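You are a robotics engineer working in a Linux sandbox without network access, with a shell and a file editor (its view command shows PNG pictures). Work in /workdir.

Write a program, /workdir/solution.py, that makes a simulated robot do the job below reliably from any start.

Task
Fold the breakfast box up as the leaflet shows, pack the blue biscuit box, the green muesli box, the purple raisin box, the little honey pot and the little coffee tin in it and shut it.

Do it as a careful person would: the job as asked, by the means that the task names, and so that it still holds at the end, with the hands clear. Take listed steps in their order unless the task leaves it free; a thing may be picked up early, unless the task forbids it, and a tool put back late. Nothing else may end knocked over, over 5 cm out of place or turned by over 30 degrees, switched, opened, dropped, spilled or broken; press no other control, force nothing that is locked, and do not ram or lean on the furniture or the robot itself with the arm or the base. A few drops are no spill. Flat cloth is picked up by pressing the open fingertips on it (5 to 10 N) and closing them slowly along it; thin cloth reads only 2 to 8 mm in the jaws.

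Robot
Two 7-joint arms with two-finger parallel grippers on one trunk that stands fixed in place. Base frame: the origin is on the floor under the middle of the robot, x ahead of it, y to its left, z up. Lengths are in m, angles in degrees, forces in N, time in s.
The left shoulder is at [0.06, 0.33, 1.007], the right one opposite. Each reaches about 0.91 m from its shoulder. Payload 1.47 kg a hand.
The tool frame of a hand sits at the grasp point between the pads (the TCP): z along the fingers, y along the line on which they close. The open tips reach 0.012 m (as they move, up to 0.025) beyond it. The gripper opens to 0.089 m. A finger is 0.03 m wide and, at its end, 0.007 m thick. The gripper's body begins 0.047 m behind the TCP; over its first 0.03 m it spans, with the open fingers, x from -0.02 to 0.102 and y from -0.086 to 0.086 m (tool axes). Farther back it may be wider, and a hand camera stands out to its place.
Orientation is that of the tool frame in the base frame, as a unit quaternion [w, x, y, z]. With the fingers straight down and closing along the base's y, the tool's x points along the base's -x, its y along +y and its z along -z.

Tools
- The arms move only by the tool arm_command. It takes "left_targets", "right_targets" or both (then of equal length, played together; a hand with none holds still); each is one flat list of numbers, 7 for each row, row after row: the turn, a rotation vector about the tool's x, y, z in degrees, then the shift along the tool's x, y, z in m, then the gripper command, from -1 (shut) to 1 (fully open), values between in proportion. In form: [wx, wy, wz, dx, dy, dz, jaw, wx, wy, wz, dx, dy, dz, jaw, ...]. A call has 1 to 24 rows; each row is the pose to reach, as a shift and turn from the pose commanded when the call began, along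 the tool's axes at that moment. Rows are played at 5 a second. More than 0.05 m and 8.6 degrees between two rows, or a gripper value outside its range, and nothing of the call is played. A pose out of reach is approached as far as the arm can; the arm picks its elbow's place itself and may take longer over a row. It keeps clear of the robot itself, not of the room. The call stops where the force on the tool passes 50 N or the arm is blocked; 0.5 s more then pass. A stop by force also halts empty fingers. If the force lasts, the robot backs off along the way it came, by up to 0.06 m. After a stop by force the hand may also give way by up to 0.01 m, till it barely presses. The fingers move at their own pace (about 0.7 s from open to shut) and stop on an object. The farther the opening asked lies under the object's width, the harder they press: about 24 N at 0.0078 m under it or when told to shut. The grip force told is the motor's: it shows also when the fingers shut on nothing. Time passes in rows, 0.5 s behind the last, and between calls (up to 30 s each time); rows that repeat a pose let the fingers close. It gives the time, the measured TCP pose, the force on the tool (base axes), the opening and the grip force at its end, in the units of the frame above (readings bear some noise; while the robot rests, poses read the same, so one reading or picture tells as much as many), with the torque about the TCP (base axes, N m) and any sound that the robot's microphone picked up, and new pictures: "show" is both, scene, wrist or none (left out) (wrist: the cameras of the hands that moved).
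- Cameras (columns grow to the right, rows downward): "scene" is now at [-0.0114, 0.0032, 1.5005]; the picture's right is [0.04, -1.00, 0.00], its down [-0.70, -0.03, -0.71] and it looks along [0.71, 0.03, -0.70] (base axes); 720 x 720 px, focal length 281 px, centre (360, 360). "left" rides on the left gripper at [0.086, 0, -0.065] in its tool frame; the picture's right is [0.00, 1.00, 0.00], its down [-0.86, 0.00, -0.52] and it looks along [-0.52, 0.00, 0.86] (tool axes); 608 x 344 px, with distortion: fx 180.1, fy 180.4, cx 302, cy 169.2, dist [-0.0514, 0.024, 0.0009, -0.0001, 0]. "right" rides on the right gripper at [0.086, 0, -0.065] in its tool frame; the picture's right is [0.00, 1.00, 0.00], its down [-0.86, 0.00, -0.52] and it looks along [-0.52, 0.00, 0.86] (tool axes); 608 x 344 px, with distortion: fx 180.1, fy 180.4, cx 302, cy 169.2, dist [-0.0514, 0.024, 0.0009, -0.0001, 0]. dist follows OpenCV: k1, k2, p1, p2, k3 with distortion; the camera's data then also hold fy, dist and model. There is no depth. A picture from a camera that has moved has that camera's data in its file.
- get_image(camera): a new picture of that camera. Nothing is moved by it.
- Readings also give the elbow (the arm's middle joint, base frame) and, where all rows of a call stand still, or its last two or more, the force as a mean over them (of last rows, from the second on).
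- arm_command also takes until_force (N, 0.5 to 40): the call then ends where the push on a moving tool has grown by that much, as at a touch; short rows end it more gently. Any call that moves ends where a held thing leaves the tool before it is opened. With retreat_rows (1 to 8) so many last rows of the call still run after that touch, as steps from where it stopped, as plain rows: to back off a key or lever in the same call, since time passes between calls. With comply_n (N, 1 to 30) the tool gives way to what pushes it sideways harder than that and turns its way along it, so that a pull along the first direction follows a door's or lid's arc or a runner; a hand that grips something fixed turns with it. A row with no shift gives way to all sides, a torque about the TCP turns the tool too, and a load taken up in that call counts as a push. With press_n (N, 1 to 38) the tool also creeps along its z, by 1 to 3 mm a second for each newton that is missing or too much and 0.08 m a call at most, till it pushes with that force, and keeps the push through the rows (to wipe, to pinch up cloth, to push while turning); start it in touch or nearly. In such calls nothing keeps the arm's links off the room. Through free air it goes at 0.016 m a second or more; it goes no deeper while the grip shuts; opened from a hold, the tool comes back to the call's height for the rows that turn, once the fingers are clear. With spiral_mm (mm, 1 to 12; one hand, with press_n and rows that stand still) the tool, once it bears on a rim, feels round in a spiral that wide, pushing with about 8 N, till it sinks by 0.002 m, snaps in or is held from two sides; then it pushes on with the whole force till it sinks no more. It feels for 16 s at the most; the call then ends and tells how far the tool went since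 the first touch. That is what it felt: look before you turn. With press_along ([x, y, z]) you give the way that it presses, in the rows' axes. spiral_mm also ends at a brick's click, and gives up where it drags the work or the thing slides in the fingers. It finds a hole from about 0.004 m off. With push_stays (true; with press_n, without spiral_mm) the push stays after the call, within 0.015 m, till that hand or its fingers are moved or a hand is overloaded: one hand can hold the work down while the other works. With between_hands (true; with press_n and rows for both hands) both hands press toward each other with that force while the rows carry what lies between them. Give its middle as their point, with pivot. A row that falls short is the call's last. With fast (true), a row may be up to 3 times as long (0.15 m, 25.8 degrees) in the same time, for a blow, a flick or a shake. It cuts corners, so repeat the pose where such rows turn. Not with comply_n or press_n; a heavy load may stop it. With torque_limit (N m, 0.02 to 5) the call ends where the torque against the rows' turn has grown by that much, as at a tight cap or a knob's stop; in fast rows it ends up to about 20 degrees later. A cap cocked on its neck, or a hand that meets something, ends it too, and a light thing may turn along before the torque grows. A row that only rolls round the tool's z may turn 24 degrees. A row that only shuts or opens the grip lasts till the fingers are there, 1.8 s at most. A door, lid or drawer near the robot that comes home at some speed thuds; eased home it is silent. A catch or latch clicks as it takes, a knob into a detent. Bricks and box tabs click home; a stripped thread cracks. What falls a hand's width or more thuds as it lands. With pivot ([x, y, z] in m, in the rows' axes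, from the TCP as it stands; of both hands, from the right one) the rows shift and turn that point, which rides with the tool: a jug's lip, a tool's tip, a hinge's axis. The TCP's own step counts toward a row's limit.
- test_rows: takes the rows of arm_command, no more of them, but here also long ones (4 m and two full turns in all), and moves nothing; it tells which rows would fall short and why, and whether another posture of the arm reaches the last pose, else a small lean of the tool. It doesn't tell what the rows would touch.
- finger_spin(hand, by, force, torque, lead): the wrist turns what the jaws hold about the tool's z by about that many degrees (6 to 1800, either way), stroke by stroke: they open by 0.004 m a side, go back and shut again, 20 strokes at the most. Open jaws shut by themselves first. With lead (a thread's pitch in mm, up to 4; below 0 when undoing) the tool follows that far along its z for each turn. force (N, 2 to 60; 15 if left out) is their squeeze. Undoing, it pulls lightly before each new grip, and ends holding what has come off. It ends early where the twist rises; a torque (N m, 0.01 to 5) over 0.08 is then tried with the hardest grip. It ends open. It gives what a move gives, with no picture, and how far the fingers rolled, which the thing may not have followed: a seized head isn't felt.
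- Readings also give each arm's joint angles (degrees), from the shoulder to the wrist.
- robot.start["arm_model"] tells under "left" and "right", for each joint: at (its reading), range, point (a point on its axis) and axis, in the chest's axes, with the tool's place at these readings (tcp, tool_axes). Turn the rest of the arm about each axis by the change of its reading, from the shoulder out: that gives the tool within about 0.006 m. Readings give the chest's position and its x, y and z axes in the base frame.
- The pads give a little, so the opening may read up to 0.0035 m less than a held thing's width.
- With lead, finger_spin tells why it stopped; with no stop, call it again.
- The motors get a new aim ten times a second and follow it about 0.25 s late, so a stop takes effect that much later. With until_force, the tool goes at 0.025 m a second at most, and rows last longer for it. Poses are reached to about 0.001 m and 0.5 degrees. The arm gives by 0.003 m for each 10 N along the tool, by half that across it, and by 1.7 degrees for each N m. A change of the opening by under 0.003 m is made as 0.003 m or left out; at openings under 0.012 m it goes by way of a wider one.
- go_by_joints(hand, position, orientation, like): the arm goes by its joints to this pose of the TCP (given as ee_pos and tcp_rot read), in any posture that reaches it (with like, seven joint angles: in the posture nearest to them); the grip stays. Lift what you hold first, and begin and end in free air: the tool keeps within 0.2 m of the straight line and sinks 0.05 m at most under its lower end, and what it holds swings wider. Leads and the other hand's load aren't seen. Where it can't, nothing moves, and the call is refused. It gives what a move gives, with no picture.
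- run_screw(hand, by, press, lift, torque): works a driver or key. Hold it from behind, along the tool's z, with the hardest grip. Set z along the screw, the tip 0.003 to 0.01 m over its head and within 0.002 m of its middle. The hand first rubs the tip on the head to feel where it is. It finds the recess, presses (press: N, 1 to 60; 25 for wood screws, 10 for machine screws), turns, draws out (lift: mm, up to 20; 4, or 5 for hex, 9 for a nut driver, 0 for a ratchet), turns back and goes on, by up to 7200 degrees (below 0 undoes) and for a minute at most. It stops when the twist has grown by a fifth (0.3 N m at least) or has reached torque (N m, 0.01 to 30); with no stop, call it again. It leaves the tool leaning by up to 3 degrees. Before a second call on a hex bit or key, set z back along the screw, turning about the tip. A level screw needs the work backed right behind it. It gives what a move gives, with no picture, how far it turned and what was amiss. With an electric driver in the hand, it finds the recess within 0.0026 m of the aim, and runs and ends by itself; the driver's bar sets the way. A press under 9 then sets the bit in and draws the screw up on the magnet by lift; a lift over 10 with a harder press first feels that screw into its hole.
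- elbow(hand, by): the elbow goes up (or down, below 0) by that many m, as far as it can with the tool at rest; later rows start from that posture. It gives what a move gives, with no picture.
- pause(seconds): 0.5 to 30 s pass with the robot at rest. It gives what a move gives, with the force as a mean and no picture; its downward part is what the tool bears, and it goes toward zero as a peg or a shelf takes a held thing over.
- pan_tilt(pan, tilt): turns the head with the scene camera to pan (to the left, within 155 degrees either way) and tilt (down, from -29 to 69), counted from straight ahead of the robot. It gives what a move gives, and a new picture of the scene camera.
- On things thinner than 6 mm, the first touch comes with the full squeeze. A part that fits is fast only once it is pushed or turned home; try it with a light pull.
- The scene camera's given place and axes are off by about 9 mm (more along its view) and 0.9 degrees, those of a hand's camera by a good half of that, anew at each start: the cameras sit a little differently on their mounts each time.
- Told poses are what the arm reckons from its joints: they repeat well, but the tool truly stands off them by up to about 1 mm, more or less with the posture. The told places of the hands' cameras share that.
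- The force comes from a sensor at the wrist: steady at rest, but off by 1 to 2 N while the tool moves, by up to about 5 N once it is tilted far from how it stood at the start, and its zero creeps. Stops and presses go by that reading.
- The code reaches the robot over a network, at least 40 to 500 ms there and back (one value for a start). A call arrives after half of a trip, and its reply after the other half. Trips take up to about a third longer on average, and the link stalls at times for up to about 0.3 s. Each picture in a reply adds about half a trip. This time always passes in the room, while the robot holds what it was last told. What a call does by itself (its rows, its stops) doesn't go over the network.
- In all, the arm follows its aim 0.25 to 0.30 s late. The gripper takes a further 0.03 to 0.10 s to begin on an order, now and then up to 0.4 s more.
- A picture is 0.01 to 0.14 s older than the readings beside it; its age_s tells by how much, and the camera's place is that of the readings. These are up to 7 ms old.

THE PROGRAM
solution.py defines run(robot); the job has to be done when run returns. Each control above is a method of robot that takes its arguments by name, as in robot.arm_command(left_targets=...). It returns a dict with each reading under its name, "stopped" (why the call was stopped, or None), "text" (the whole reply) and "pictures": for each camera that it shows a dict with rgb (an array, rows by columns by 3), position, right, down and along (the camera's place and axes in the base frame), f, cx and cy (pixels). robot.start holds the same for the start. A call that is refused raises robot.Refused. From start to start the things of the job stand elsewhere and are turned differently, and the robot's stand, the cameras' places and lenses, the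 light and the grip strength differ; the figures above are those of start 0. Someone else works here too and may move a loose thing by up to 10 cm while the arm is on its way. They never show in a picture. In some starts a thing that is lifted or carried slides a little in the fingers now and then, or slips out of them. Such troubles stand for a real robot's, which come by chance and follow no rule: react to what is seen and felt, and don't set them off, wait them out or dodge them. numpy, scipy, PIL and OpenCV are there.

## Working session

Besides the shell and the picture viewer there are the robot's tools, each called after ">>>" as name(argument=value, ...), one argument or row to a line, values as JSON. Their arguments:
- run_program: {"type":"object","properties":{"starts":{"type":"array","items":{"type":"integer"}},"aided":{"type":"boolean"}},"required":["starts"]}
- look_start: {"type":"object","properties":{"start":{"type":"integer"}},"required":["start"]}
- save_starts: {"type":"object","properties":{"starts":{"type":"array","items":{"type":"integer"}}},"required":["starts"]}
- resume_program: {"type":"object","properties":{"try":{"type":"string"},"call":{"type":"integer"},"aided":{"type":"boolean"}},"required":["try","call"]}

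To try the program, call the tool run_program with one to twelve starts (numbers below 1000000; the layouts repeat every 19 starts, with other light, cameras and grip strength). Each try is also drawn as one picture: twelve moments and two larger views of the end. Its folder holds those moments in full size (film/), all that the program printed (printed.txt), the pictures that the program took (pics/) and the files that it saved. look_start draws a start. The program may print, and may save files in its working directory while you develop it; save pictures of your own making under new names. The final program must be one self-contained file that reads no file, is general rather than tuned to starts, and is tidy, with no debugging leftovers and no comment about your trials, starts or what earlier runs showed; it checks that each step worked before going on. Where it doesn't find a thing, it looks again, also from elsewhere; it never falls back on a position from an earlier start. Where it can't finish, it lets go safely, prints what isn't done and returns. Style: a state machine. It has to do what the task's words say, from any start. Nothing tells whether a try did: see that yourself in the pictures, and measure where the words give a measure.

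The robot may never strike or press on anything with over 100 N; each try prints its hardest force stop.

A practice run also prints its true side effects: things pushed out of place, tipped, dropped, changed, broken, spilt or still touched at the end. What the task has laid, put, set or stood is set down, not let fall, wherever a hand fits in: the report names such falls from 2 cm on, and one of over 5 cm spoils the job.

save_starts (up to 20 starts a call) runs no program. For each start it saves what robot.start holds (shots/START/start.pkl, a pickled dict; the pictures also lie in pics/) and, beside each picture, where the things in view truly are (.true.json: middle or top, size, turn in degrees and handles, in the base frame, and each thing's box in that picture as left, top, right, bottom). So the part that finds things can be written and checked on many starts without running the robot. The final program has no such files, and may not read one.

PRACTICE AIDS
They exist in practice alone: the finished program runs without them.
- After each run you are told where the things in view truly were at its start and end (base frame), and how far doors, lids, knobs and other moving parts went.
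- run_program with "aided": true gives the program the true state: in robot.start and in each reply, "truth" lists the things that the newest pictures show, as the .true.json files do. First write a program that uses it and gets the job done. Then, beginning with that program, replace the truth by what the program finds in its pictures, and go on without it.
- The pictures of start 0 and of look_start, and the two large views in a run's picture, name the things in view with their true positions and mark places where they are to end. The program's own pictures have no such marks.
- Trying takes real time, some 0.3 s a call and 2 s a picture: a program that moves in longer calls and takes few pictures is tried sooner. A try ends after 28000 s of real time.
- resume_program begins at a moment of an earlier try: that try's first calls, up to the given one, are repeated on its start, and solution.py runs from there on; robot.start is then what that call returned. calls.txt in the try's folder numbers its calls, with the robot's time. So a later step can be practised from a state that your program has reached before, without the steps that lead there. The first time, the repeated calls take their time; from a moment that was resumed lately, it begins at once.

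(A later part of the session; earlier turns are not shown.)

View /workdir/v/a.png

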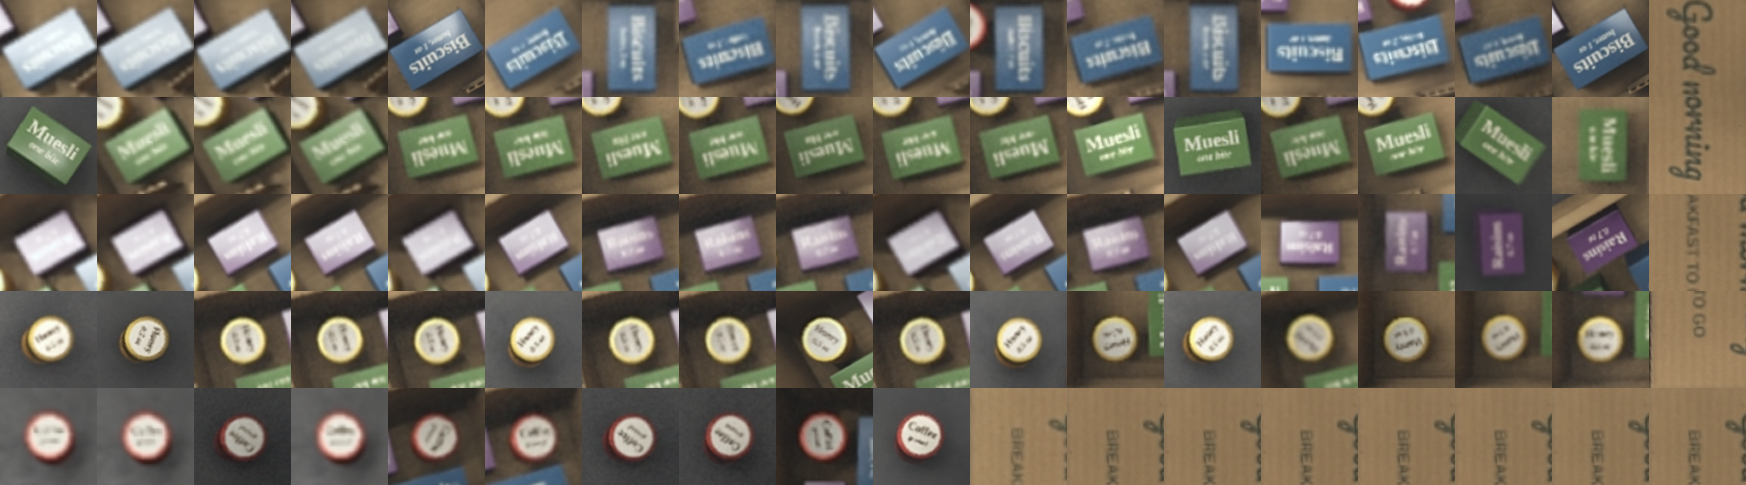

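```bash
cd /workdir && ls && wc -l src/*.py && cat src/a_base.py
```

```text
build.sh
dev
dry.sh
dry2.sh
lg.sh
log.txt
pics
runs
shots
sl.sh
solution.py
src
start0
stub.sh
v
  354 src/a_base.py
  425 src/b_vision.py
  352 src/c_plans.py
  480 src/d_job.py
  203 src/e_states.py
 1814 total
"""Folds the breakfast box, packs the five things into it and shuts it.

Lengths are in m and angles in degrees. The box frame lies on the table under
the middle of the box's base: x runs along the front wall, y toward the lid.
"""
import re
from collections import Counter, namedtuple
from contextlib import suppress
from functools import cache, partial
from itertools import groupby, islice, product

import cv2
import numpy as np
from scipy.optimize import least_squares
from scipy.spatial.distance import cdist
from scipy.spatial.transform import Rotation


class Trouble(Exception):
    """A step did not come out as it should."""


class Lost(Trouble):
    """The thing in the hand has left the fingers."""


class GiveUp(Trouble):
    """Trying again is of no use."""


# ---------------------------------------------------------------- geometry

UP = np.array([0.0, 0.0, 1.0])


def sind(angle):
    return np.sin(np.radians(angle))


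def cosd(angle):
    return np.cos(np.radians(angle))


def wrap(angle, period=360):
    return (angle + period / 2) % period - period / 2


def unit(vector):
    return np.asarray(vector, float) / np.linalg.norm(vector)


def heading(azimuth):
    return np.array([cosd(azimuth), sind(azimuth), 0.0])


def bearing(vector):
    return np.degrees(np.arctan2(vector[1], vector[0]))


def turn(vector):
    """The matrix of a rotation vector in degrees."""
    return Rotation.from_rotvec(np.radians(vector)).as_matrix()


def turn_vector(matrix):
    return np.degrees(Rotation.from_matrix(matrix).as_rotvec())


def attitude(camera, lean=0.0, toward=0.0):
    """Fingers down, the camera on the side `camera`, the hand leaning `toward`."""
    upright = np.column_stack([heading(camera), heading(camera - 90), -UP])
    return turn(lean * heading(toward + 90)) @ upright


def split_attitude(axes):
    """The camera's side and the rotation vector of the lean."""
    axis = np.cross(UP, -axes[:, 2])
    size = np.linalg.norm(axis)
    lean = axis / max(size, 1e-9) * np.degrees(np.arctan2(size, -axes[2, 2]))
    return bearing(turn(-lean) @ axes[:, 0]), lean


class Frame:
    """Where a thing stands: a point under it and its turn about the vertical."""

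    def __init__(self, x, y, z, yaw):
        self.origin = np.array([x, y, z], float)
        self.yaw = float(yaw)
        self.axes = turn(yaw * UP)

    def world(self, points):
        return self.origin + np.asarray(points, float) @ self.axes.T

    def local(self, points):
        return (np.asarray(points, float) - self.origin) @ self.axes

    def moved(self, dx=0.0, dy=0.0, dyaw=0.0, dz=0.0):
        return Frame(*(self.origin + [dx, dy, dz]), self.yaw + dyaw)

    def toward(self, other, share):
        dx, dy, _ = (other.origin - self.origin) * share
        return self.moved(dx, dy, wrap(other.yaw - self.yaw) * share)

    def pose(self, tip, axes, width=0.0):
        """A hand's pose from its fingertips' middle and attitude in this frame."""
        return pose_at(self.world(tip), self.axes @ axes, width)


# ---------------------------------------------------------------- the arms

OPEN = 0.089
FINGER_HALF_WIDTH = 0.015
FINGER_END = 0.0063
REACH = 0.71
ROLL_RANGE = 160
SIDEWAYS = {'left': 1, 'right': -1}
OTHER = {'left': 'right', 'right': 'left'}

Pose = namedtuple('Pose', 'tcp axes width')


def tip_length(width):
    """How far the fingertips reach beyond the TCP at this opening."""
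    return np.sqrt(0.055 ** 2 - (width / 2 - 0.009) ** 2) - 0.0299


def pose_at(tip, axes, width):
    return Pose(tip - axes[:, 2] * tip_length(width), axes, width)


def tip_of(pose):
    return pose.tcp + pose.axes[:, 2] * tip_length(pose.width)


def shifted(pose, shift):
    return pose._replace(tcp=pose.tcp + shift)


def is_near(pose, other, distance, angle):
    return (np.linalg.norm(pose.tcp - other.tcp) < distance
            and np.linalg.norm(turn_vector(pose.axes.T @ other.axes)) < angle)


def shoulder(hand):
    return np.array([0.06, 0.33 * SIDEWAYS[hand], 1.007])


def pressing(hand, pose, push):
    """The pose to aim at so that the arm, which gives, presses down at `pose` with about `push` newtons."""
    return shifted(pose, -push * (0.00033 * unit((pose.tcp - shoulder(hand)) * [1, 1, 0]) + 0.0007 * UP))


def wrist_of(pose):
    return pose.tcp - 0.265 * pose.axes[:, 2]


def stretch(hand, pose):
    return np.linalg.norm(wrist_of(pose) - shoulder(hand))


def roll(hand, pose):
    """How far the camera is turned from the side that faces away from the shoulder."""
    return wrap(split_attitude(pose.axes)[0] - bearing(wrist_of(pose) - shoulder(hand)))


def comfort(hand, poses):
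    """The room, in m, that these poses leave to the arm's limits; below 0 it can't do them."""
    rolls = np.unwrap([roll(hand, pose) for pose in poses], period=360)
    return min(REACH - max(stretch(hand, pose) for pose in poses),
               0.002 * (ROLL_RANGE - np.abs(rolls).max()))


def rows_through(start, poses, step):
    """Straight pieces from `start` through the poses, cut into rows of `step` at the most."""
    rows, step_turn = [], min(8.0, 700 * step)
    for goal in poses:
        shift, swing = goal.tcp - start.tcp, turn_vector(start.axes.T @ goal.axes)
        count = int(np.ceil(max(1, np.linalg.norm(shift) / step, np.linalg.norm(swing) / step_turn)))
        rows += [Pose(start.tcp + shift * share, start.axes @ turn(swing * share), goal.width)
                 for share in np.linspace(0, 1, count + 1)[1:]]
        start = goal
    return rows


def swing_through(hand, start, goal):
    """Poses from `start` to `goal` that roll the wrist the way its range allows."""
    (side, lean), (goal_side, goal_lean) = split_attitude(start.axes), split_attitude(goal.axes)
    swing = wrap(goal_side - side)
    swing += 360 * np.round((roll(hand, goal) - roll(hand, start) - swing) / 360)
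    tip = tip_of(start._replace(width=goal.width))
    shift = tip_of(goal) - tip
    count = int(1 + max((abs(swing) + np.linalg.norm(goal_lean - lean)) / 7.9, np.linalg.norm(shift) / 0.1))
    return [pose_at(tip + shift * share,
                    turn(lean + (goal_lean - lean) * share) @ attitude(side + swing * share), goal.width)
            for share in np.linspace(0, 1, count + 1)[1:]]


class Arms:
    """Moves the hands through absolute poses and keeps the newest readings."""

    def __init__(self, robot):
        self.robot = robot
        self.readings = dict(robot.start)
        self.aim = {hand: self.measured(hand) for hand in SIDEWAYS}
        self.carrying = None
        self.clicks = 0

    def measured(self, hand):
        w, x, y, z = self.readings[hand + '_tcp_rot']
        return Pose(np.array(self.readings[hand + '_ee_pos']),
                    Rotation.from_quat([x, y, z, w]).as_matrix(), self.width(hand))

    def width(self, hand):
        return min(self.readings[hand + '_grip_width'], OPEN)

    def force(self, hand):
        return np.array(self.readings[hand + '_contact_force'])

    def elbow_lean(self, hand):
        """How far the elbow is swung aside from its highest place."""
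        along = unit(wrist_of(self.measured(hand)) - shoulder(hand))
        bend, highest = (unit(np.cross(along, way)) for way in (self.readings[hand + '_elbow'] - shoulder(hand), UP))
        return np.degrees(np.arccos(np.clip(bend @ highest, -1, 1)))

    def note(self, reply):
        self.readings.update(reply)
        self.clicks += sum(line.count('click') for line in reply['text'].splitlines() if line.startswith('heard'))
        return reply

    def pause(self, seconds):
        self.note(self.robot.pause(seconds=seconds))

    def aim_at_measured(self, hand):
        self.aim[hand] = self.measured(hand)._replace(width=self.aim[hand].width)

    def command(self, rows, **options):
        """One call with a list of poses for each hand; gives the reason of a stop."""
        targets = {}
        for hand, poses in rows.items():
            tcp, axes, _ = self.aim[hand]
            targets[hand + '_targets'] = [
                float(value) for pose in poses
                for value in (*turn_vector(axes.T @ pose.axes), *(axes.T @ (pose.tcp - tcp)),
                              np.clip(2 * pose.width / OPEN - 1, -1, 1))]
        reply = self.note(self.robot.arm_command(**targets, show='none', **options))
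        for hand, poses in rows.items():
            self.aim[hand] = poses[-1]
        if 'is now the measured' in reply['text']:
            for hand in SIDEWAYS:
                self.aim_at_measured(hand)
        elif reply['stopped']:
            for hand in rows:
                self.aim_at_measured(hand)
        return reply['stopped']

    def play(self, rows):
        """Plays rows to their end. A card that springs out of the fingers only interrupts them."""
        interruptions = 0
        while any(rows.values()):
            before = dict(self.aim)
            count = min(24, max(map(len, rows.values())))
            part = {hand: (poses + [poses[-1] if poses else before[hand]] * count)[:count]
                    for hand, poses in rows.items()}
            stop = self.command(part)
            if not stop:
                rows = {hand: poses[count:] for hand, poses in rows.items()}
                continue
            if 'left the' in stop and self.carrying:
                raise Lost(f'the {self.carrying} slipped out of the fingers')
            interruptions += 1
            if 'left the' not in stop or interruptions > 8:
                raise Trouble(stop)
            row = re.search(r'row (\d+)', stop)
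            done = min(int(row.group(1)), count) - 1 if row else count - 1
            rest = {hand: rows.get(hand, [])[done:] or [part.get(hand, [before[hand]])[-1]] for hand in SIDEWAYS}
            rows = {hand: rows_through(self.aim[hand], poses[:1], 0.04) + poses[1:] for hand, poses in rest.items()}

    def move(self, hand, poses, step=0.04):
        self.play({hand: rows_through(self.aim[hand], poses, step)})

    def move_both(self, left, right, step=0.01):
        """Both hands in step, through pairs of poses."""
        rows = {'left': [], 'right': []}
        last = dict(self.aim)
        for pair in zip(left, right):
            pieces = {hand: rows_through(last[hand], [goal], step) for hand, goal in zip(rows, pair)}
            count = max(map(len, pieces.values()))
            for hand, piece in pieces.items():
                rows[hand] += piece + piece[-1:] * (count - len(piece))
                last[hand] = piece[-1]
        self.play(rows)

    def route(self, hand, goal, level):
        """Up to fingertip height `level`, across, and down to the goal, with a rest at each corner."""
        start = self.aim[hand]
        above_start, above_goal = (shifted(pose, UP * max(0.0, level - tip_of(pose)[2])) for pose in (start, goal))
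        poses = [above_start] * 2 if above_start.tcp[2] > start.tcp[2] + 0.002 else []
        poses += swing_through(hand, above_start, above_goal) + [above_goal]
        return poses + [goal] * 2 if above_goal.tcp[2] > goal.tcp[2] + 0.002 else poses

    def travel(self, hand, goal, level):
        """Goes through free air, keeps the elbow up and makes sure that the hand has arrived."""
        self.move(hand, self.route(hand, goal, level), 0.045)
        if self.elbow_lean(hand) > 25:
            self.note(self.robot.elbow(hand=hand, by=0.3))
        for _ in range(2):
            if is_near(self.measured(hand), goal, 0.0018, 1.2):
                return
            self.aim_at_measured(hand)
            self.move(hand, [goal] * 2)
        if not is_near(self.measured(hand), goal, 0.003, 3):
            self.aim_at_measured(hand)
            raise Trouble(f'the {hand} hand does not get to its place')

    def feel(self, hand, goal, force):
        """Goes slowly toward the goal; tells whether the hand met something on the way."""
        distance = np.linalg.norm(goal.tcp - self.aim[hand].tcp)
        stop = self.command({hand: rows_through(self.aim[hand], [goal], max(0.004, distance / 23))},
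                            until_force=force)
        if stop and 'left the' in stop and self.carrying:
            raise Lost(f'the {self.carrying} slipped out of the fingers')
        return bool(stop)

    def bear(self, hand, poses, force, step):
        """Comes down at the first pose till it presses with this force, and keeps that depth through the others."""
        unloaded, push = self.force(hand)[2], force
        for _ in range(6):
            self.move(hand, [pressing(hand, poses[0], push)] * 2, 0.004)
            missing = force - (self.force(hand)[2] - unloaded)
            if abs(missing) < 0.8 + 0.12 * force:
                break
            push += 0.8 * missing
        if missing > 0.8 * force:
            raise Trouble(f'the {hand} hand finds nothing to press on')
        self.move(hand, [pressing(hand, pose, push) for pose in poses[1:]], step)

    @staticmethod
    def home(hand):
        """A pose beside the robot, out of the head camera's sight of the table."""
        return pose_at(np.array([0.3, 0.42 * SIDEWAYS[hand], 0.96]), attitude(0), OPEN)

    def take_posture(self, hand):
        """Goes home by the joints, with the elbow up."""
        goal = self.home(hand)
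        x, y, z, w = Rotation.from_matrix(goal.axes).as_quat()
        try:
            self.note(self.robot.go_by_joints(
                hand=hand, position=goal.tcp.tolist(), orientation=[float(w), float(x), float(y), float(z)],
                like=[-20.0, -30.0, 0.0, 140.0, 0.0, 75.0, -20.0]))
            self.aim[hand] = goal._replace(width=self.aim[hand].width)
        except self.robot.Refused:
            self.travel(hand, goal, 0.0)
```

```bash
cd /workdir && cat src/b_vision.py
```

```text
# ---------------------------------------------------------------- the box and the things

CARD = 0.0026
HALF_LENGTH = 0.1015
HALF_DEPTH = 0.0666
EAR_HINGE = 0.0631
SIDE_NAME = {1: 'right', -1: 'left'}


class Panel:
    """A convex piece of the blank. Its outline (mm, lying flat) begins with its crease."""

    def __init__(self, parent, outline):
        self.parent = parent
        corners = np.column_stack([np.array(outline) / 1000, np.zeros(len(outline))])
        sides = np.roll(corners, -1, axis=0) - corners
        lengths = np.linalg.norm(sides, axis=1)
        self.normals = np.cross(sides / lengths[:, None], UP)
        self.normals *= np.sign(self.normals[0] @ (corners[0] - corners.mean(axis=0)))
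        self.offsets = (self.normals * corners).sum(axis=1)
        self.corners = corners
        self.crease_axis = np.cross(UP, self.normals[0])
        counts = np.maximum(1, (lengths / 0.007).astype(int))
        self.side = np.repeat(np.arange(len(corners)), counts)
        shares = np.concatenate([(np.arange(count) + 0.5) / count for count in counts])
        self.rim = corners[self.side] + sides[self.side] * shares[:, None]


def cut_blank():
    def across(*half):
        return [(-half[0][0], half[0][1]), *half, *[(-x, y) for x, y in half[:0:-1]]]

    panels = {
        'base': Panel(None, across((101.5, -66.6), (101.5, 66.6))),
        'front wall': Panel('base', across((101.5, -66.6), (101.5, -116.7))),
        'wall top': Panel('front wall', across((101.5, -116.7), (101.5, -123.6))),
        'inner wall': Panel('wall top', across((99, -123.6), (95.5, -171))),
        'back wall': Panel('base', across((101.5, 66.6), (101.5, 116.5))),
        'lid': Panel('back wall', across((96.5, 116.5), (96.5, 239.5))),
        'flap': Panel('lid', across((92, 239.5), (81, 281))),
    }
    for sign, side in SIDE_NAME.items():
        for name, parent, outline in (
                ('side', 'base', [(101.5, -63.1), (101.5, 63.1), (152, 63.1), (152, -63.1)]),
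                ('front ear', side + ' side', [(104, -63.1), (150, -63.1), (150, -107), (139, -123.5), (104, -123.5)]),
                ('back ear', side + ' side', [(104, 63.1), (150, 63.1), (150, 102), (139, 121), (104, 121)]),
                ('wing', 'lid', [(96.5, 234), (96.5, 122.5), (104, 124), (113, 131), (122, 141),
                                 (130, 153), (139, 169), (139, 218)])):
            panels[f'{side} {name}'] = Panel(parent, [(sign * x, y) for x, y in outline])
    return panels


PANELS = cut_blank()
FLAT = dict.fromkeys(PANELS, 0.0)


def fold_up(angles):
    """For each panel the turn and shift that take it from the flat blank to the box frame."""
    placed = {None: (np.eye(3), UP * CARD / 2)}
    for name, panel in PANELS.items():
        axes, shift = placed[panel.parent]
        fold = turn(panel.crease_axis * angles[name])
        placed[name] = (axes @ fold, shift + axes @ (panel.corners[0] - fold @ panel.corners[0]))
    del placed[None]
    return placed


def panel_corners(angles):
    return [PANELS[name].corners @ axes.T + shift for name, (axes, shift) in fold_up(angles).items()]


def first_hit(placed, eye, points):
    """The share of the way from the eye to each point at which the first panel is met."""
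    first = np.full(len(points), np.inf)
    for name, (axes, shift) in placed.items():
        start, rays = (eye - shift) @ axes, (points - eye) @ axes
        share = -start[2] / np.where(np.abs(rays[:, 2]) < 1e-9, 1e-9, rays[:, 2])
        spots = start + rays * share[:, None]
        inside = (spots @ PANELS[name].normals.T <= PANELS[name].offsets).all(axis=1) & (share > 0)
        first = np.where(inside, np.minimum(first, share), first)
    return first


Rim = namedtuple('Rim', 'points outward')


def visible_rim(placed, eye):
    """The points on the panels' edges that the eye sees; where it sees the cut, they lie in its middle."""
    points, outward = [], []
    for panel, (axes, shift) in zip(PANELS.values(), placed.values()):
        rim, normals = panel.rim @ axes.T + shift, panel.normals[panel.side] @ axes.T
        across = np.cross(np.cross(axes[:, 2], normals), rim - eye)
        across /= np.linalg.norm(across, axis=1, keepdims=True)
        cut_hidden = ((eye - rim) * normals).sum(axis=1, keepdims=True) < 0
        points.append(rim + cut_hidden * axes[:, 2] * CARD / 2 * np.sign((eye - shift) @ axes[:, 2]))
        outward.append(across * np.sign((across * normals).sum(axis=1, keepdims=True)))
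    rim = Rim(np.vstack(points), np.vstack(outward))
    seen = first_hit(placed, eye, rim.points) > 1 - 0.005 / np.linalg.norm(rim.points - eye, axis=1)
    return Rim(*(part[seen] for part in rim))


Thing = namedtuple('Thing', 'name colour length width height round slot')

THINGS = (
    Thing('blue biscuit box', 'blue', 0.070, 0.040, 0.020, False, (-0.043, 0.026)),
    Thing('green muesli box', 'green', 0.060, 0.040, 0.020, False, (0.047, 0.026)),
    Thing('purple raisin box', 'purple', 0.050, 0.035, 0.018, False, (0.0, -0.024)),
    Thing('little honey pot', 'gold', 0.036, 0.036, 0.020, True, (0.062, -0.024)),
    Thing('little coffee tin', 'red', 0.038, 0.038, 0.020, True, (-0.062, -0.024)),
)
LABEL_RADIUS = 0.015


# ---------------------------------------------------------------- seeing

def sample(image, pixels):
    pixels = pixels.astype(np.float32)
    return cv2.remap(image, pixels[..., 0], pixels[..., 1], cv2.INTER_LINEAR)


def disc(radius):
    return cv2.getStructuringElement(cv2.MORPH_ELLIPSE, (2 * int(round(radius)) + 1,) * 2)


class Grid:
    """Square cells on a level plane; rows run along x and columns along y."""

    def __init__(self, low, high, cell):
        self.low, self.cell = np.array(low[:2], float), cell
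        self.shape = tuple(np.round((np.array(high[:2]) - self.low) / cell).astype(int) + 1)

    def points(self, z):
        cells = np.moveaxis(np.indices(self.shape), 0, -1)
        return np.concatenate([self.low + cells * self.cell, np.full((*self.shape, 1), z)], axis=-1)

    def index(self, points):
        return (np.asarray(points)[..., :2] - self.low) / self.cell

    def look_up(self, image, points):
        cells = np.clip(np.round(self.index(points)).astype(int), 0, np.array(self.shape) - 1)
        return image[cells[..., 0], cells[..., 1]]

    def paint(self, polygons):
        image = np.zeros(self.shape, np.uint8)
        for polygon in polygons:
            cv2.fillConvexPoly(image, np.round(self.index(polygon)[:, ::-1] * 16).astype(np.int32), 1, shift=4)
        return image


class Camera:
    """What is learnt of a camera: its colour cast, and how it sits off its told place (a turn and a shift)."""

    def __init__(self, name):
        self.name = name
        self.on_hand = name in SIDEWAYS
        self.mount = np.zeros(6)
        self.mount_doubt = np.repeat((0.5, 0.005) if self.on_hand else (0.9, 0.009), 3)
        self.table_colours = []

    def table_colour(self, rgb):
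        """The colour of the dark grey table top in this camera's pictures, this one included."""
        coarse = cv2.blur(rgb, (5, 5))[::4, ::4].reshape(-1, 3)
        grey = coarse[np.ptp(coarse, axis=1) <= 0.3 * coarse.mean(axis=1)]
        level = grey.mean(axis=1)
        self.table_colours.append(np.median(grey[level <= np.percentile(level, 50 if self.on_hand else 15)], axis=0))
        colours = np.maximum(self.table_colours, 1)
        levels = colours.mean(axis=1, keepdims=True)
        return np.median(colours / levels, axis=0) * np.median(levels)


class View:
    """A picture, balanced so that the table is grey. Of a hand's picture only the part above the fingers counts."""

    def __init__(self, camera, picture):
        self.camera = camera
        self.position = np.array(picture['position'], float)
        self.axes = np.column_stack([picture[key] for key in ('right', 'down', 'along')])
        self.focal = np.array([picture['f'], picture.get('fy', picture['f'])])
        self.centre = np.array([picture['cx'], picture['cy']])
        self.distortion = picture.get('dist', (0, 0, 0, 0, 0))
        rgb = picture['rgb'].astype(np.float32)
        if camera.on_hand:
            rgb = rgb[:int(self.centre[1] + 0.19 * self.focal[1])]
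        self.size = np.array(rgb.shape[1::-1])
        table = camera.table_colour(rgb)
        self.tone = table.mean()
        self.rgb = (rgb * self.tone / table).astype(np.float32)
        self.warmth = self.rgb[..., 0] - self.rgb[..., 2]
        self.card = 2.0 * is_card(self.rgb) - 1
        dy, dx = np.gradient(np.log(self.rgb[..., 0] + 0.2 * self.tone))
        near_card = cv2.dilate(self.card, disc(2)) > 0
        self.slopes = cv2.GaussianBlur(np.dstack([dx * dx, dx * dy, dy * dy]) * near_card[..., None], (0, 0), 0.8)

    def eye(self):
        return self.position + self.axes @ self.camera.mount[3:]

    def project(self, points, mount=None):
        mount = self.camera.mount if mount is None else mount
        seen = (points - self.position - self.axes @ mount[3:]) @ self.axes @ turn(mount[:3])
        depth = np.maximum(seen[..., 2], 0.3 * np.linalg.norm(seen, axis=-1))
        x, y = seen[..., 0] / depth, seen[..., 1] / depth
        k1, k2, p1, p2, k3 = self.distortion
        r = x * x + y * y
        gain = 1 + r * (k1 + r * (k2 + r * k3))
        bent = np.stack([x * gain + 2 * p1 * x * y + p2 * (r + 2 * x * x),
                         y * gain + p1 * (r + 2 * y * y) + 2 * p2 * x * y], axis=-1)
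        return self.centre + self.focal * bent

    def shows(self, pixels, margin=0):
        return ((pixels > margin) & (pixels < self.size - 1 - margin)).all(axis=-1)

    def from_above(self, grid, z):
        """The picture as a map of the plane at height z, black where it shows nothing."""
        pixels = self.project(grid.points(z))
        return sample(self.rgb, pixels) * self.shows(pixels)[..., None]

    def edge_lines(self, box, rim):
        """For each rim point its pixel, the way across the edge, and the pixels that a metre takes up that way."""
        pixels = self.project(box.world(rim.points))
        normals = (self.project(box.world(rim.points + 0.001 * rim.outward)) - pixels) / 0.001
        scale = np.linalg.norm(normals, axis=1)
        return pixels, normals / scale[:, None], scale


def is_card(rgb):
    red, green, blue = np.moveaxis(cv2.blur(rgb, (3, 3)), -1, 0)
    return (red - blue > 0.13 * (red + blue) + 2) & (green > 0.55 * red) & (green > blue) & (green < red)


def search_box(view, grid, table, angles, guess=None):
    """The box's frame, to about a cell and two degrees, from anywhere in the view."""
    card = is_card(view.from_above(grid, table)).astype(np.float32)
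    window = Grid((-0.35, -0.35), (0.35, 0.35), grid.cell)
    eye = view.eye() - (guess.origin if guess else [0.55, 0, table])
    corners = panel_corners(angles)
    best = (-np.inf, None)
    for yaw in np.arange(-180, 180, 3):
        turned = [points @ turn(yaw * UP).T for points in corners]
        shape = window.paint([eye + (p - eye) * eye[2] / (eye[2] - p[:, 2:]) for p in turned])
        pattern = 2 * shape.astype(np.float32) - cv2.dilate(shape, disc(0.025 / grid.cell))
        match = cv2.filter2D(card, -1, pattern, borderType=cv2.BORDER_CONSTANT) / shape.sum()
        cell = np.unravel_index(match.argmax(), match.shape)
        if match[cell] > best[0]:
            best = (match[cell], Frame(*(grid.low + np.array(cell) * grid.cell), table, yaw))
    return best[1] if best[0] > 0.5 else None


Outline = namedtuple('Outline', 'points pixels normals weight')


def find_outline(view, box, angles, span):
    """Where the picture shows the box's outline, within `span` of where it is expected."""
    placed = fold_up(angles)
    eye = box.local(view.eye())
    rim = visible_rim(placed, eye)
    keep = np.isinf(first_hit(placed, eye, rim.points + 0.004 * rim.outward))
    keep &= view.shows(view.project(box.world(rim.points)), 5)
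    rim = Rim(*(part[keep] for part in rim))
    if len(rim.points) < 10:
        return None
    offsets = np.arange(-24, 24.1, 0.5)
    pixels, normals, scale = view.edge_lines(box, rim)
    lines, along = pixels[:, None] + offsets[:, None] * normals[:, None], normals[:, None, ::-1] * [1, -1]
    profiles = np.mean([sample(view.warmth, lines + step * along) for step in (-1.5, 0, 1.5)], axis=0)
    drop = -np.gradient(cv2.GaussianBlur(profiles, (0, 0), sigmaX=1.6, sigmaY=0.01), axis=1)
    near = np.abs(offsets) <= np.clip(span * scale, 2, 22)[:, None]
    peak = np.where(near, drop, -np.inf).argmax(axis=1)
    before, top, after = (drop[np.arange(len(peak)), peak + k] for k in (-1, 0, 1))
    found = (top > 0.25 * np.percentile(top, 80)) & (top > 1.2) & (top >= np.maximum(before, after))
    fraction = (before - after) / np.minimum(2 * (before - 2 * top + after), -1e-6)
    pixels = pixels + normals * (offsets[peak] + 0.5 * fraction)[:, None]
    weight = np.interp(rim.points[:, 2], [CARD, 0.01, 0.055, 0.08], [1.0, 0.5, 0.5, 0.15])
    return Outline(rim.points[found], pixels[found], normals[found] * weight[found, None], weight.sum())


BOX_DOUBT = (0.05, 0.05, 20)
POSE_DOUBT = (0.0015, 0.0015, 0.25)


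def soften(misses, scale):
    """Lets misses well above the scale count for little."""
    return np.sign(misses) * scale * np.sqrt(np.log1p((misses / scale) ** 2))


def fit_box(views, box, angles, spans=(0.012, 0.005, 0.003), cameras=()):
    """Lays the model's outline on the pictures, ever more closely; also corrects the mounts of `cameras`.

    Each picture may see the box a little aside, as an arm does not stand quite where it is told to be.
    Gives the box's frame and the least share of the outline that a picture bears out.
    """
    doubt = np.concatenate([BOX_DOUBT] + [POSE_DOUBT] * len(views) + [camera.mount_doubt for camera in cameras])

    def unpack(values):
        shifts, mounts = np.split(values * doubt, [3 + 3 * len(views)])
        shift, *asides = shifts.reshape(-1, 3)
        return [box.moved(*(shift + aside)) for aside in asides], dict(zip(cameras, mounts.reshape(-1, 6)))

    def misses(values):
        frames, mounts = unpack(values)
        return [((view.project(frame.world(edge.points), mounts.get(view.camera)) - edge.pixels) * edge.normals).sum(1)
                for view, frame, edge in zip(views, frames, edges)]

    values = np.zeros(len(doubt))
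    for span in spans:
        edges = [find_outline(view, frame, angles, span) for view, frame in zip(views, unpack(values)[0])]
        if not all(edges):
            return box, 0.0
        values = least_squares(lambda v: np.concatenate([soften(np.concatenate(misses(v)), 150 * span), 0.7 * v]),
                               values).x
        for camera, mount in unpack(values)[1].items():
            camera.mount = mount
    shares = [np.linalg.norm(edge.normals[np.abs(miss) < 1.2], axis=1).sum() / edge.weight
              for edge, miss in zip(edges, misses(values))]
    return box.moved(*(values * doubt)[:3]), min(shares)


def agreement(view, box, angles):
    """A score for these angles: edges where the panels should have them, and card within the outline."""
    rim = visible_rim(fold_up(angles), box.local(view.eye()))
    pixels, normals, _ = view.edge_lines(box, rim)
    (xx, xy, yy), (x, y) = sample(view.slopes, pixels[None])[0].T, normals.T
    steepness = np.sqrt(np.maximum(xx * x * x + 2 * xy * x * y + yy * y * y, 0))
    crowding = np.exp(-cdist(pixels, pixels, 'sqeuclidean') / 12).sum(axis=1)
    edges = ((np.tanh(steepness / 0.15) - 0.3) * view.shows(pixels, 2) / crowding).sum()
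    shape = np.zeros(view.card.shape, np.uint8)
    for corners in panel_corners(angles):
        cv2.fillConvexPoly(shape, np.round(view.project(box.world(corners)) * 16).astype(np.int32), 1, shift=4)
    return edges + 0.02 * (view.card * shape).sum()


def fit_angles(view, box, before, likely):
    """The angles of all creases, after work that should have taken some of them from `before` to `likely`."""
    def score(trial):
        return agreement(view, box, trial) + sum(abs(trial[name] - likely[name]) < 10 for name in likely)

    angles = max(({**before, **{name: before[name] + share * (goal - before[name]) for name, goal in likely.items()}}
                  for share in np.linspace(0, 1, 11)), key=score)
    for name in likely:
        angles = max(({**angles, name: angle} for angle in np.arange(0, likely[name] + 30, 3)), key=score)
        angles = max(({**angles, name: angles[name] + step} for step in (-2, -1, 0, 1, 2)), key=score)
    return {name: float(angle) if angle > 7 else 0.0 for name, angle in angles.items()}


class Table:
    """The table's height and front edge, where it is bare, and how far each spot is from anything tall."""

    grid = Grid((0.2, -0.8), (1.1, 0.8), 0.004)
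    THICKNESS = 0.03

    def __init__(self, view, height):
        self.height = height
        points, rgb = self.grid.points(height), view.from_above(self.grid, height)
        red, _, blue = np.moveaxis(rgb, -1, 0)
        middle = np.abs(points[0, :, 1]) < 0.45
        warmth = np.percentile(((red - blue) / (red + blue + 1))[:, middle], 30, axis=1)
        fall = np.convolve(warmth, [-1] * 5 + [1] * 5, 'valid')[:int(0.35 / self.grid.cell)]
        floor_ends = self.grid.low[0] + (fall.argmax() + 4.5) * self.grid.cell
        self.front = floor_ends + (floor_ends - view.eye()[0]) * self.THICKNESS / (view.eye()[2] - height)
        on_top = points[..., 0] > self.front
        tone = np.percentile(blue[on_top & middle], 35)
        self.bare = on_top & (blue < 1.7 * tone)
        white = ((blue > 2.0 * tone) & on_top & ~is_card(rgb)).astype(np.uint8)
        low = np.ones(self.grid.shape, np.uint8)
        for outline in cv2.findContours(white, cv2.RETR_EXTERNAL, cv2.CHAIN_APPROX_SIMPLE)[0]:
            if cv2.contourArea(outline) * self.grid.cell ** 2 > 0.015:
                cv2.fillConvexPoly(low, cv2.convexHull(outline), 0)
        self.free = cv2.distanceTransform(low, cv2.DIST_L2, 5) * self.grid.cell

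    def clearance(self, balls):
        """How far the balls keep from the leaflet and the walls."""
        return (self.grid.look_up(self.free, balls) - balls[:, 3]).min()


def colour_signal(rgb, thing, cell):
    """An image in which the thing's top stands out: a box by its colour, a pot or tin by its white label."""
    red, green, blue = np.moveaxis(rgb, -1, 0)
    if thing.round:
        white = np.minimum(np.maximum(2 * blue - red, 0), np.minimum(red, green))
        label = cv2.morphologyEx(white, cv2.MORPH_CLOSE, disc(0.003 / cell))
        return cv2.morphologyEx(label, cv2.MORPH_TOPHAT, disc(0.022 / cell))
    signal = {'blue': blue - np.maximum(red, green), 'green': green - np.maximum(red, blue),
              'purple': np.minimum(red, blue) - green}[thing.colour]
    return cv2.morphologyEx(cv2.blur(np.maximum(signal, 0), (3, 3)), cv2.MORPH_CLOSE, disc(0.012 / cell))


def top_pattern(thing, yaw, cell, ring):
    """Weights that take the mean over the thing's top less the mean over a ring around it."""
    half = int((np.hypot(thing.length, thing.width) / 2 + ring + 0.001) / cell)
    x, y = (np.indices((2 * half + 1,) * 2) - half) * cell
    if thing.round:
        beyond = np.hypot(x, y) - LABEL_RADIUS
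    else:
        beyond = np.maximum(np.abs(x * cosd(yaw) + y * sind(yaw)) - thing.length / 2,
                            np.abs(y * cosd(yaw) - x * sind(yaw)) - thing.width / 2)
    top = np.clip(0.5 - beyond / cell, 0, 1)
    around = np.clip(0.5 - (beyond - ring) / cell, 0, 1) - top
    return (top / top.sum() - around / around.sum()).astype(np.float32)


def find_thing(view, thing, grid, floor, allowed=True):
    """The frame of a thing that lies on the level `floor`, or None."""
    rgb = view.from_above(grid, floor + thing.height)
    signal = colour_signal(rgb, thing, grid.cell) / view.tone
    allowed = allowed & cv2.erode(rgb.any(axis=-1).astype(np.uint8), disc((thing.length / 2 + 0.004) / grid.cell),
                                  borderValue=0).astype(bool)
    if thing.round:
        red, green, blue = np.moveaxis(cv2.blur(rgb, (3, 3)), -1, 0)
        redness = cv2.dilate(np.minimum(red - 2 * green + blue, red - blue), disc(0.026 / grid.cell)) / view.tone
        allowed = allowed & ((redness > 0.25) == (thing.colour == 'red'))

    def best_of(yaws, ring):
        matches = [cv2.filter2D(signal, -1, top_pattern(thing, yaw, grid.cell, ring)) * allowed for yaw in yaws]
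        which, *cell = np.unravel_index(np.argmax(matches), (len(yaws), *grid.shape))
        return yaws[which], tuple(cell), matches[which][tuple(cell)]

    yaw, cell, contrast = best_of([0], 0.005) if thing.round else best_of(np.arange(0, 180, 12), 0.02)
    if contrast < (0.85 if thing.round else 0.14):
        return None
    if not thing.round:
        allowed = allowed & (np.linalg.norm(np.moveaxis(np.indices(grid.shape), 0, -1) - cell, axis=-1)
                             < 0.008 / grid.cell)
        yaw, cell, _ = best_of(yaw + np.arange(-10, 10.1, 1), 0.005)
    return Frame(*(grid.low + np.array(cell) * grid.cell), floor, yaw)
```

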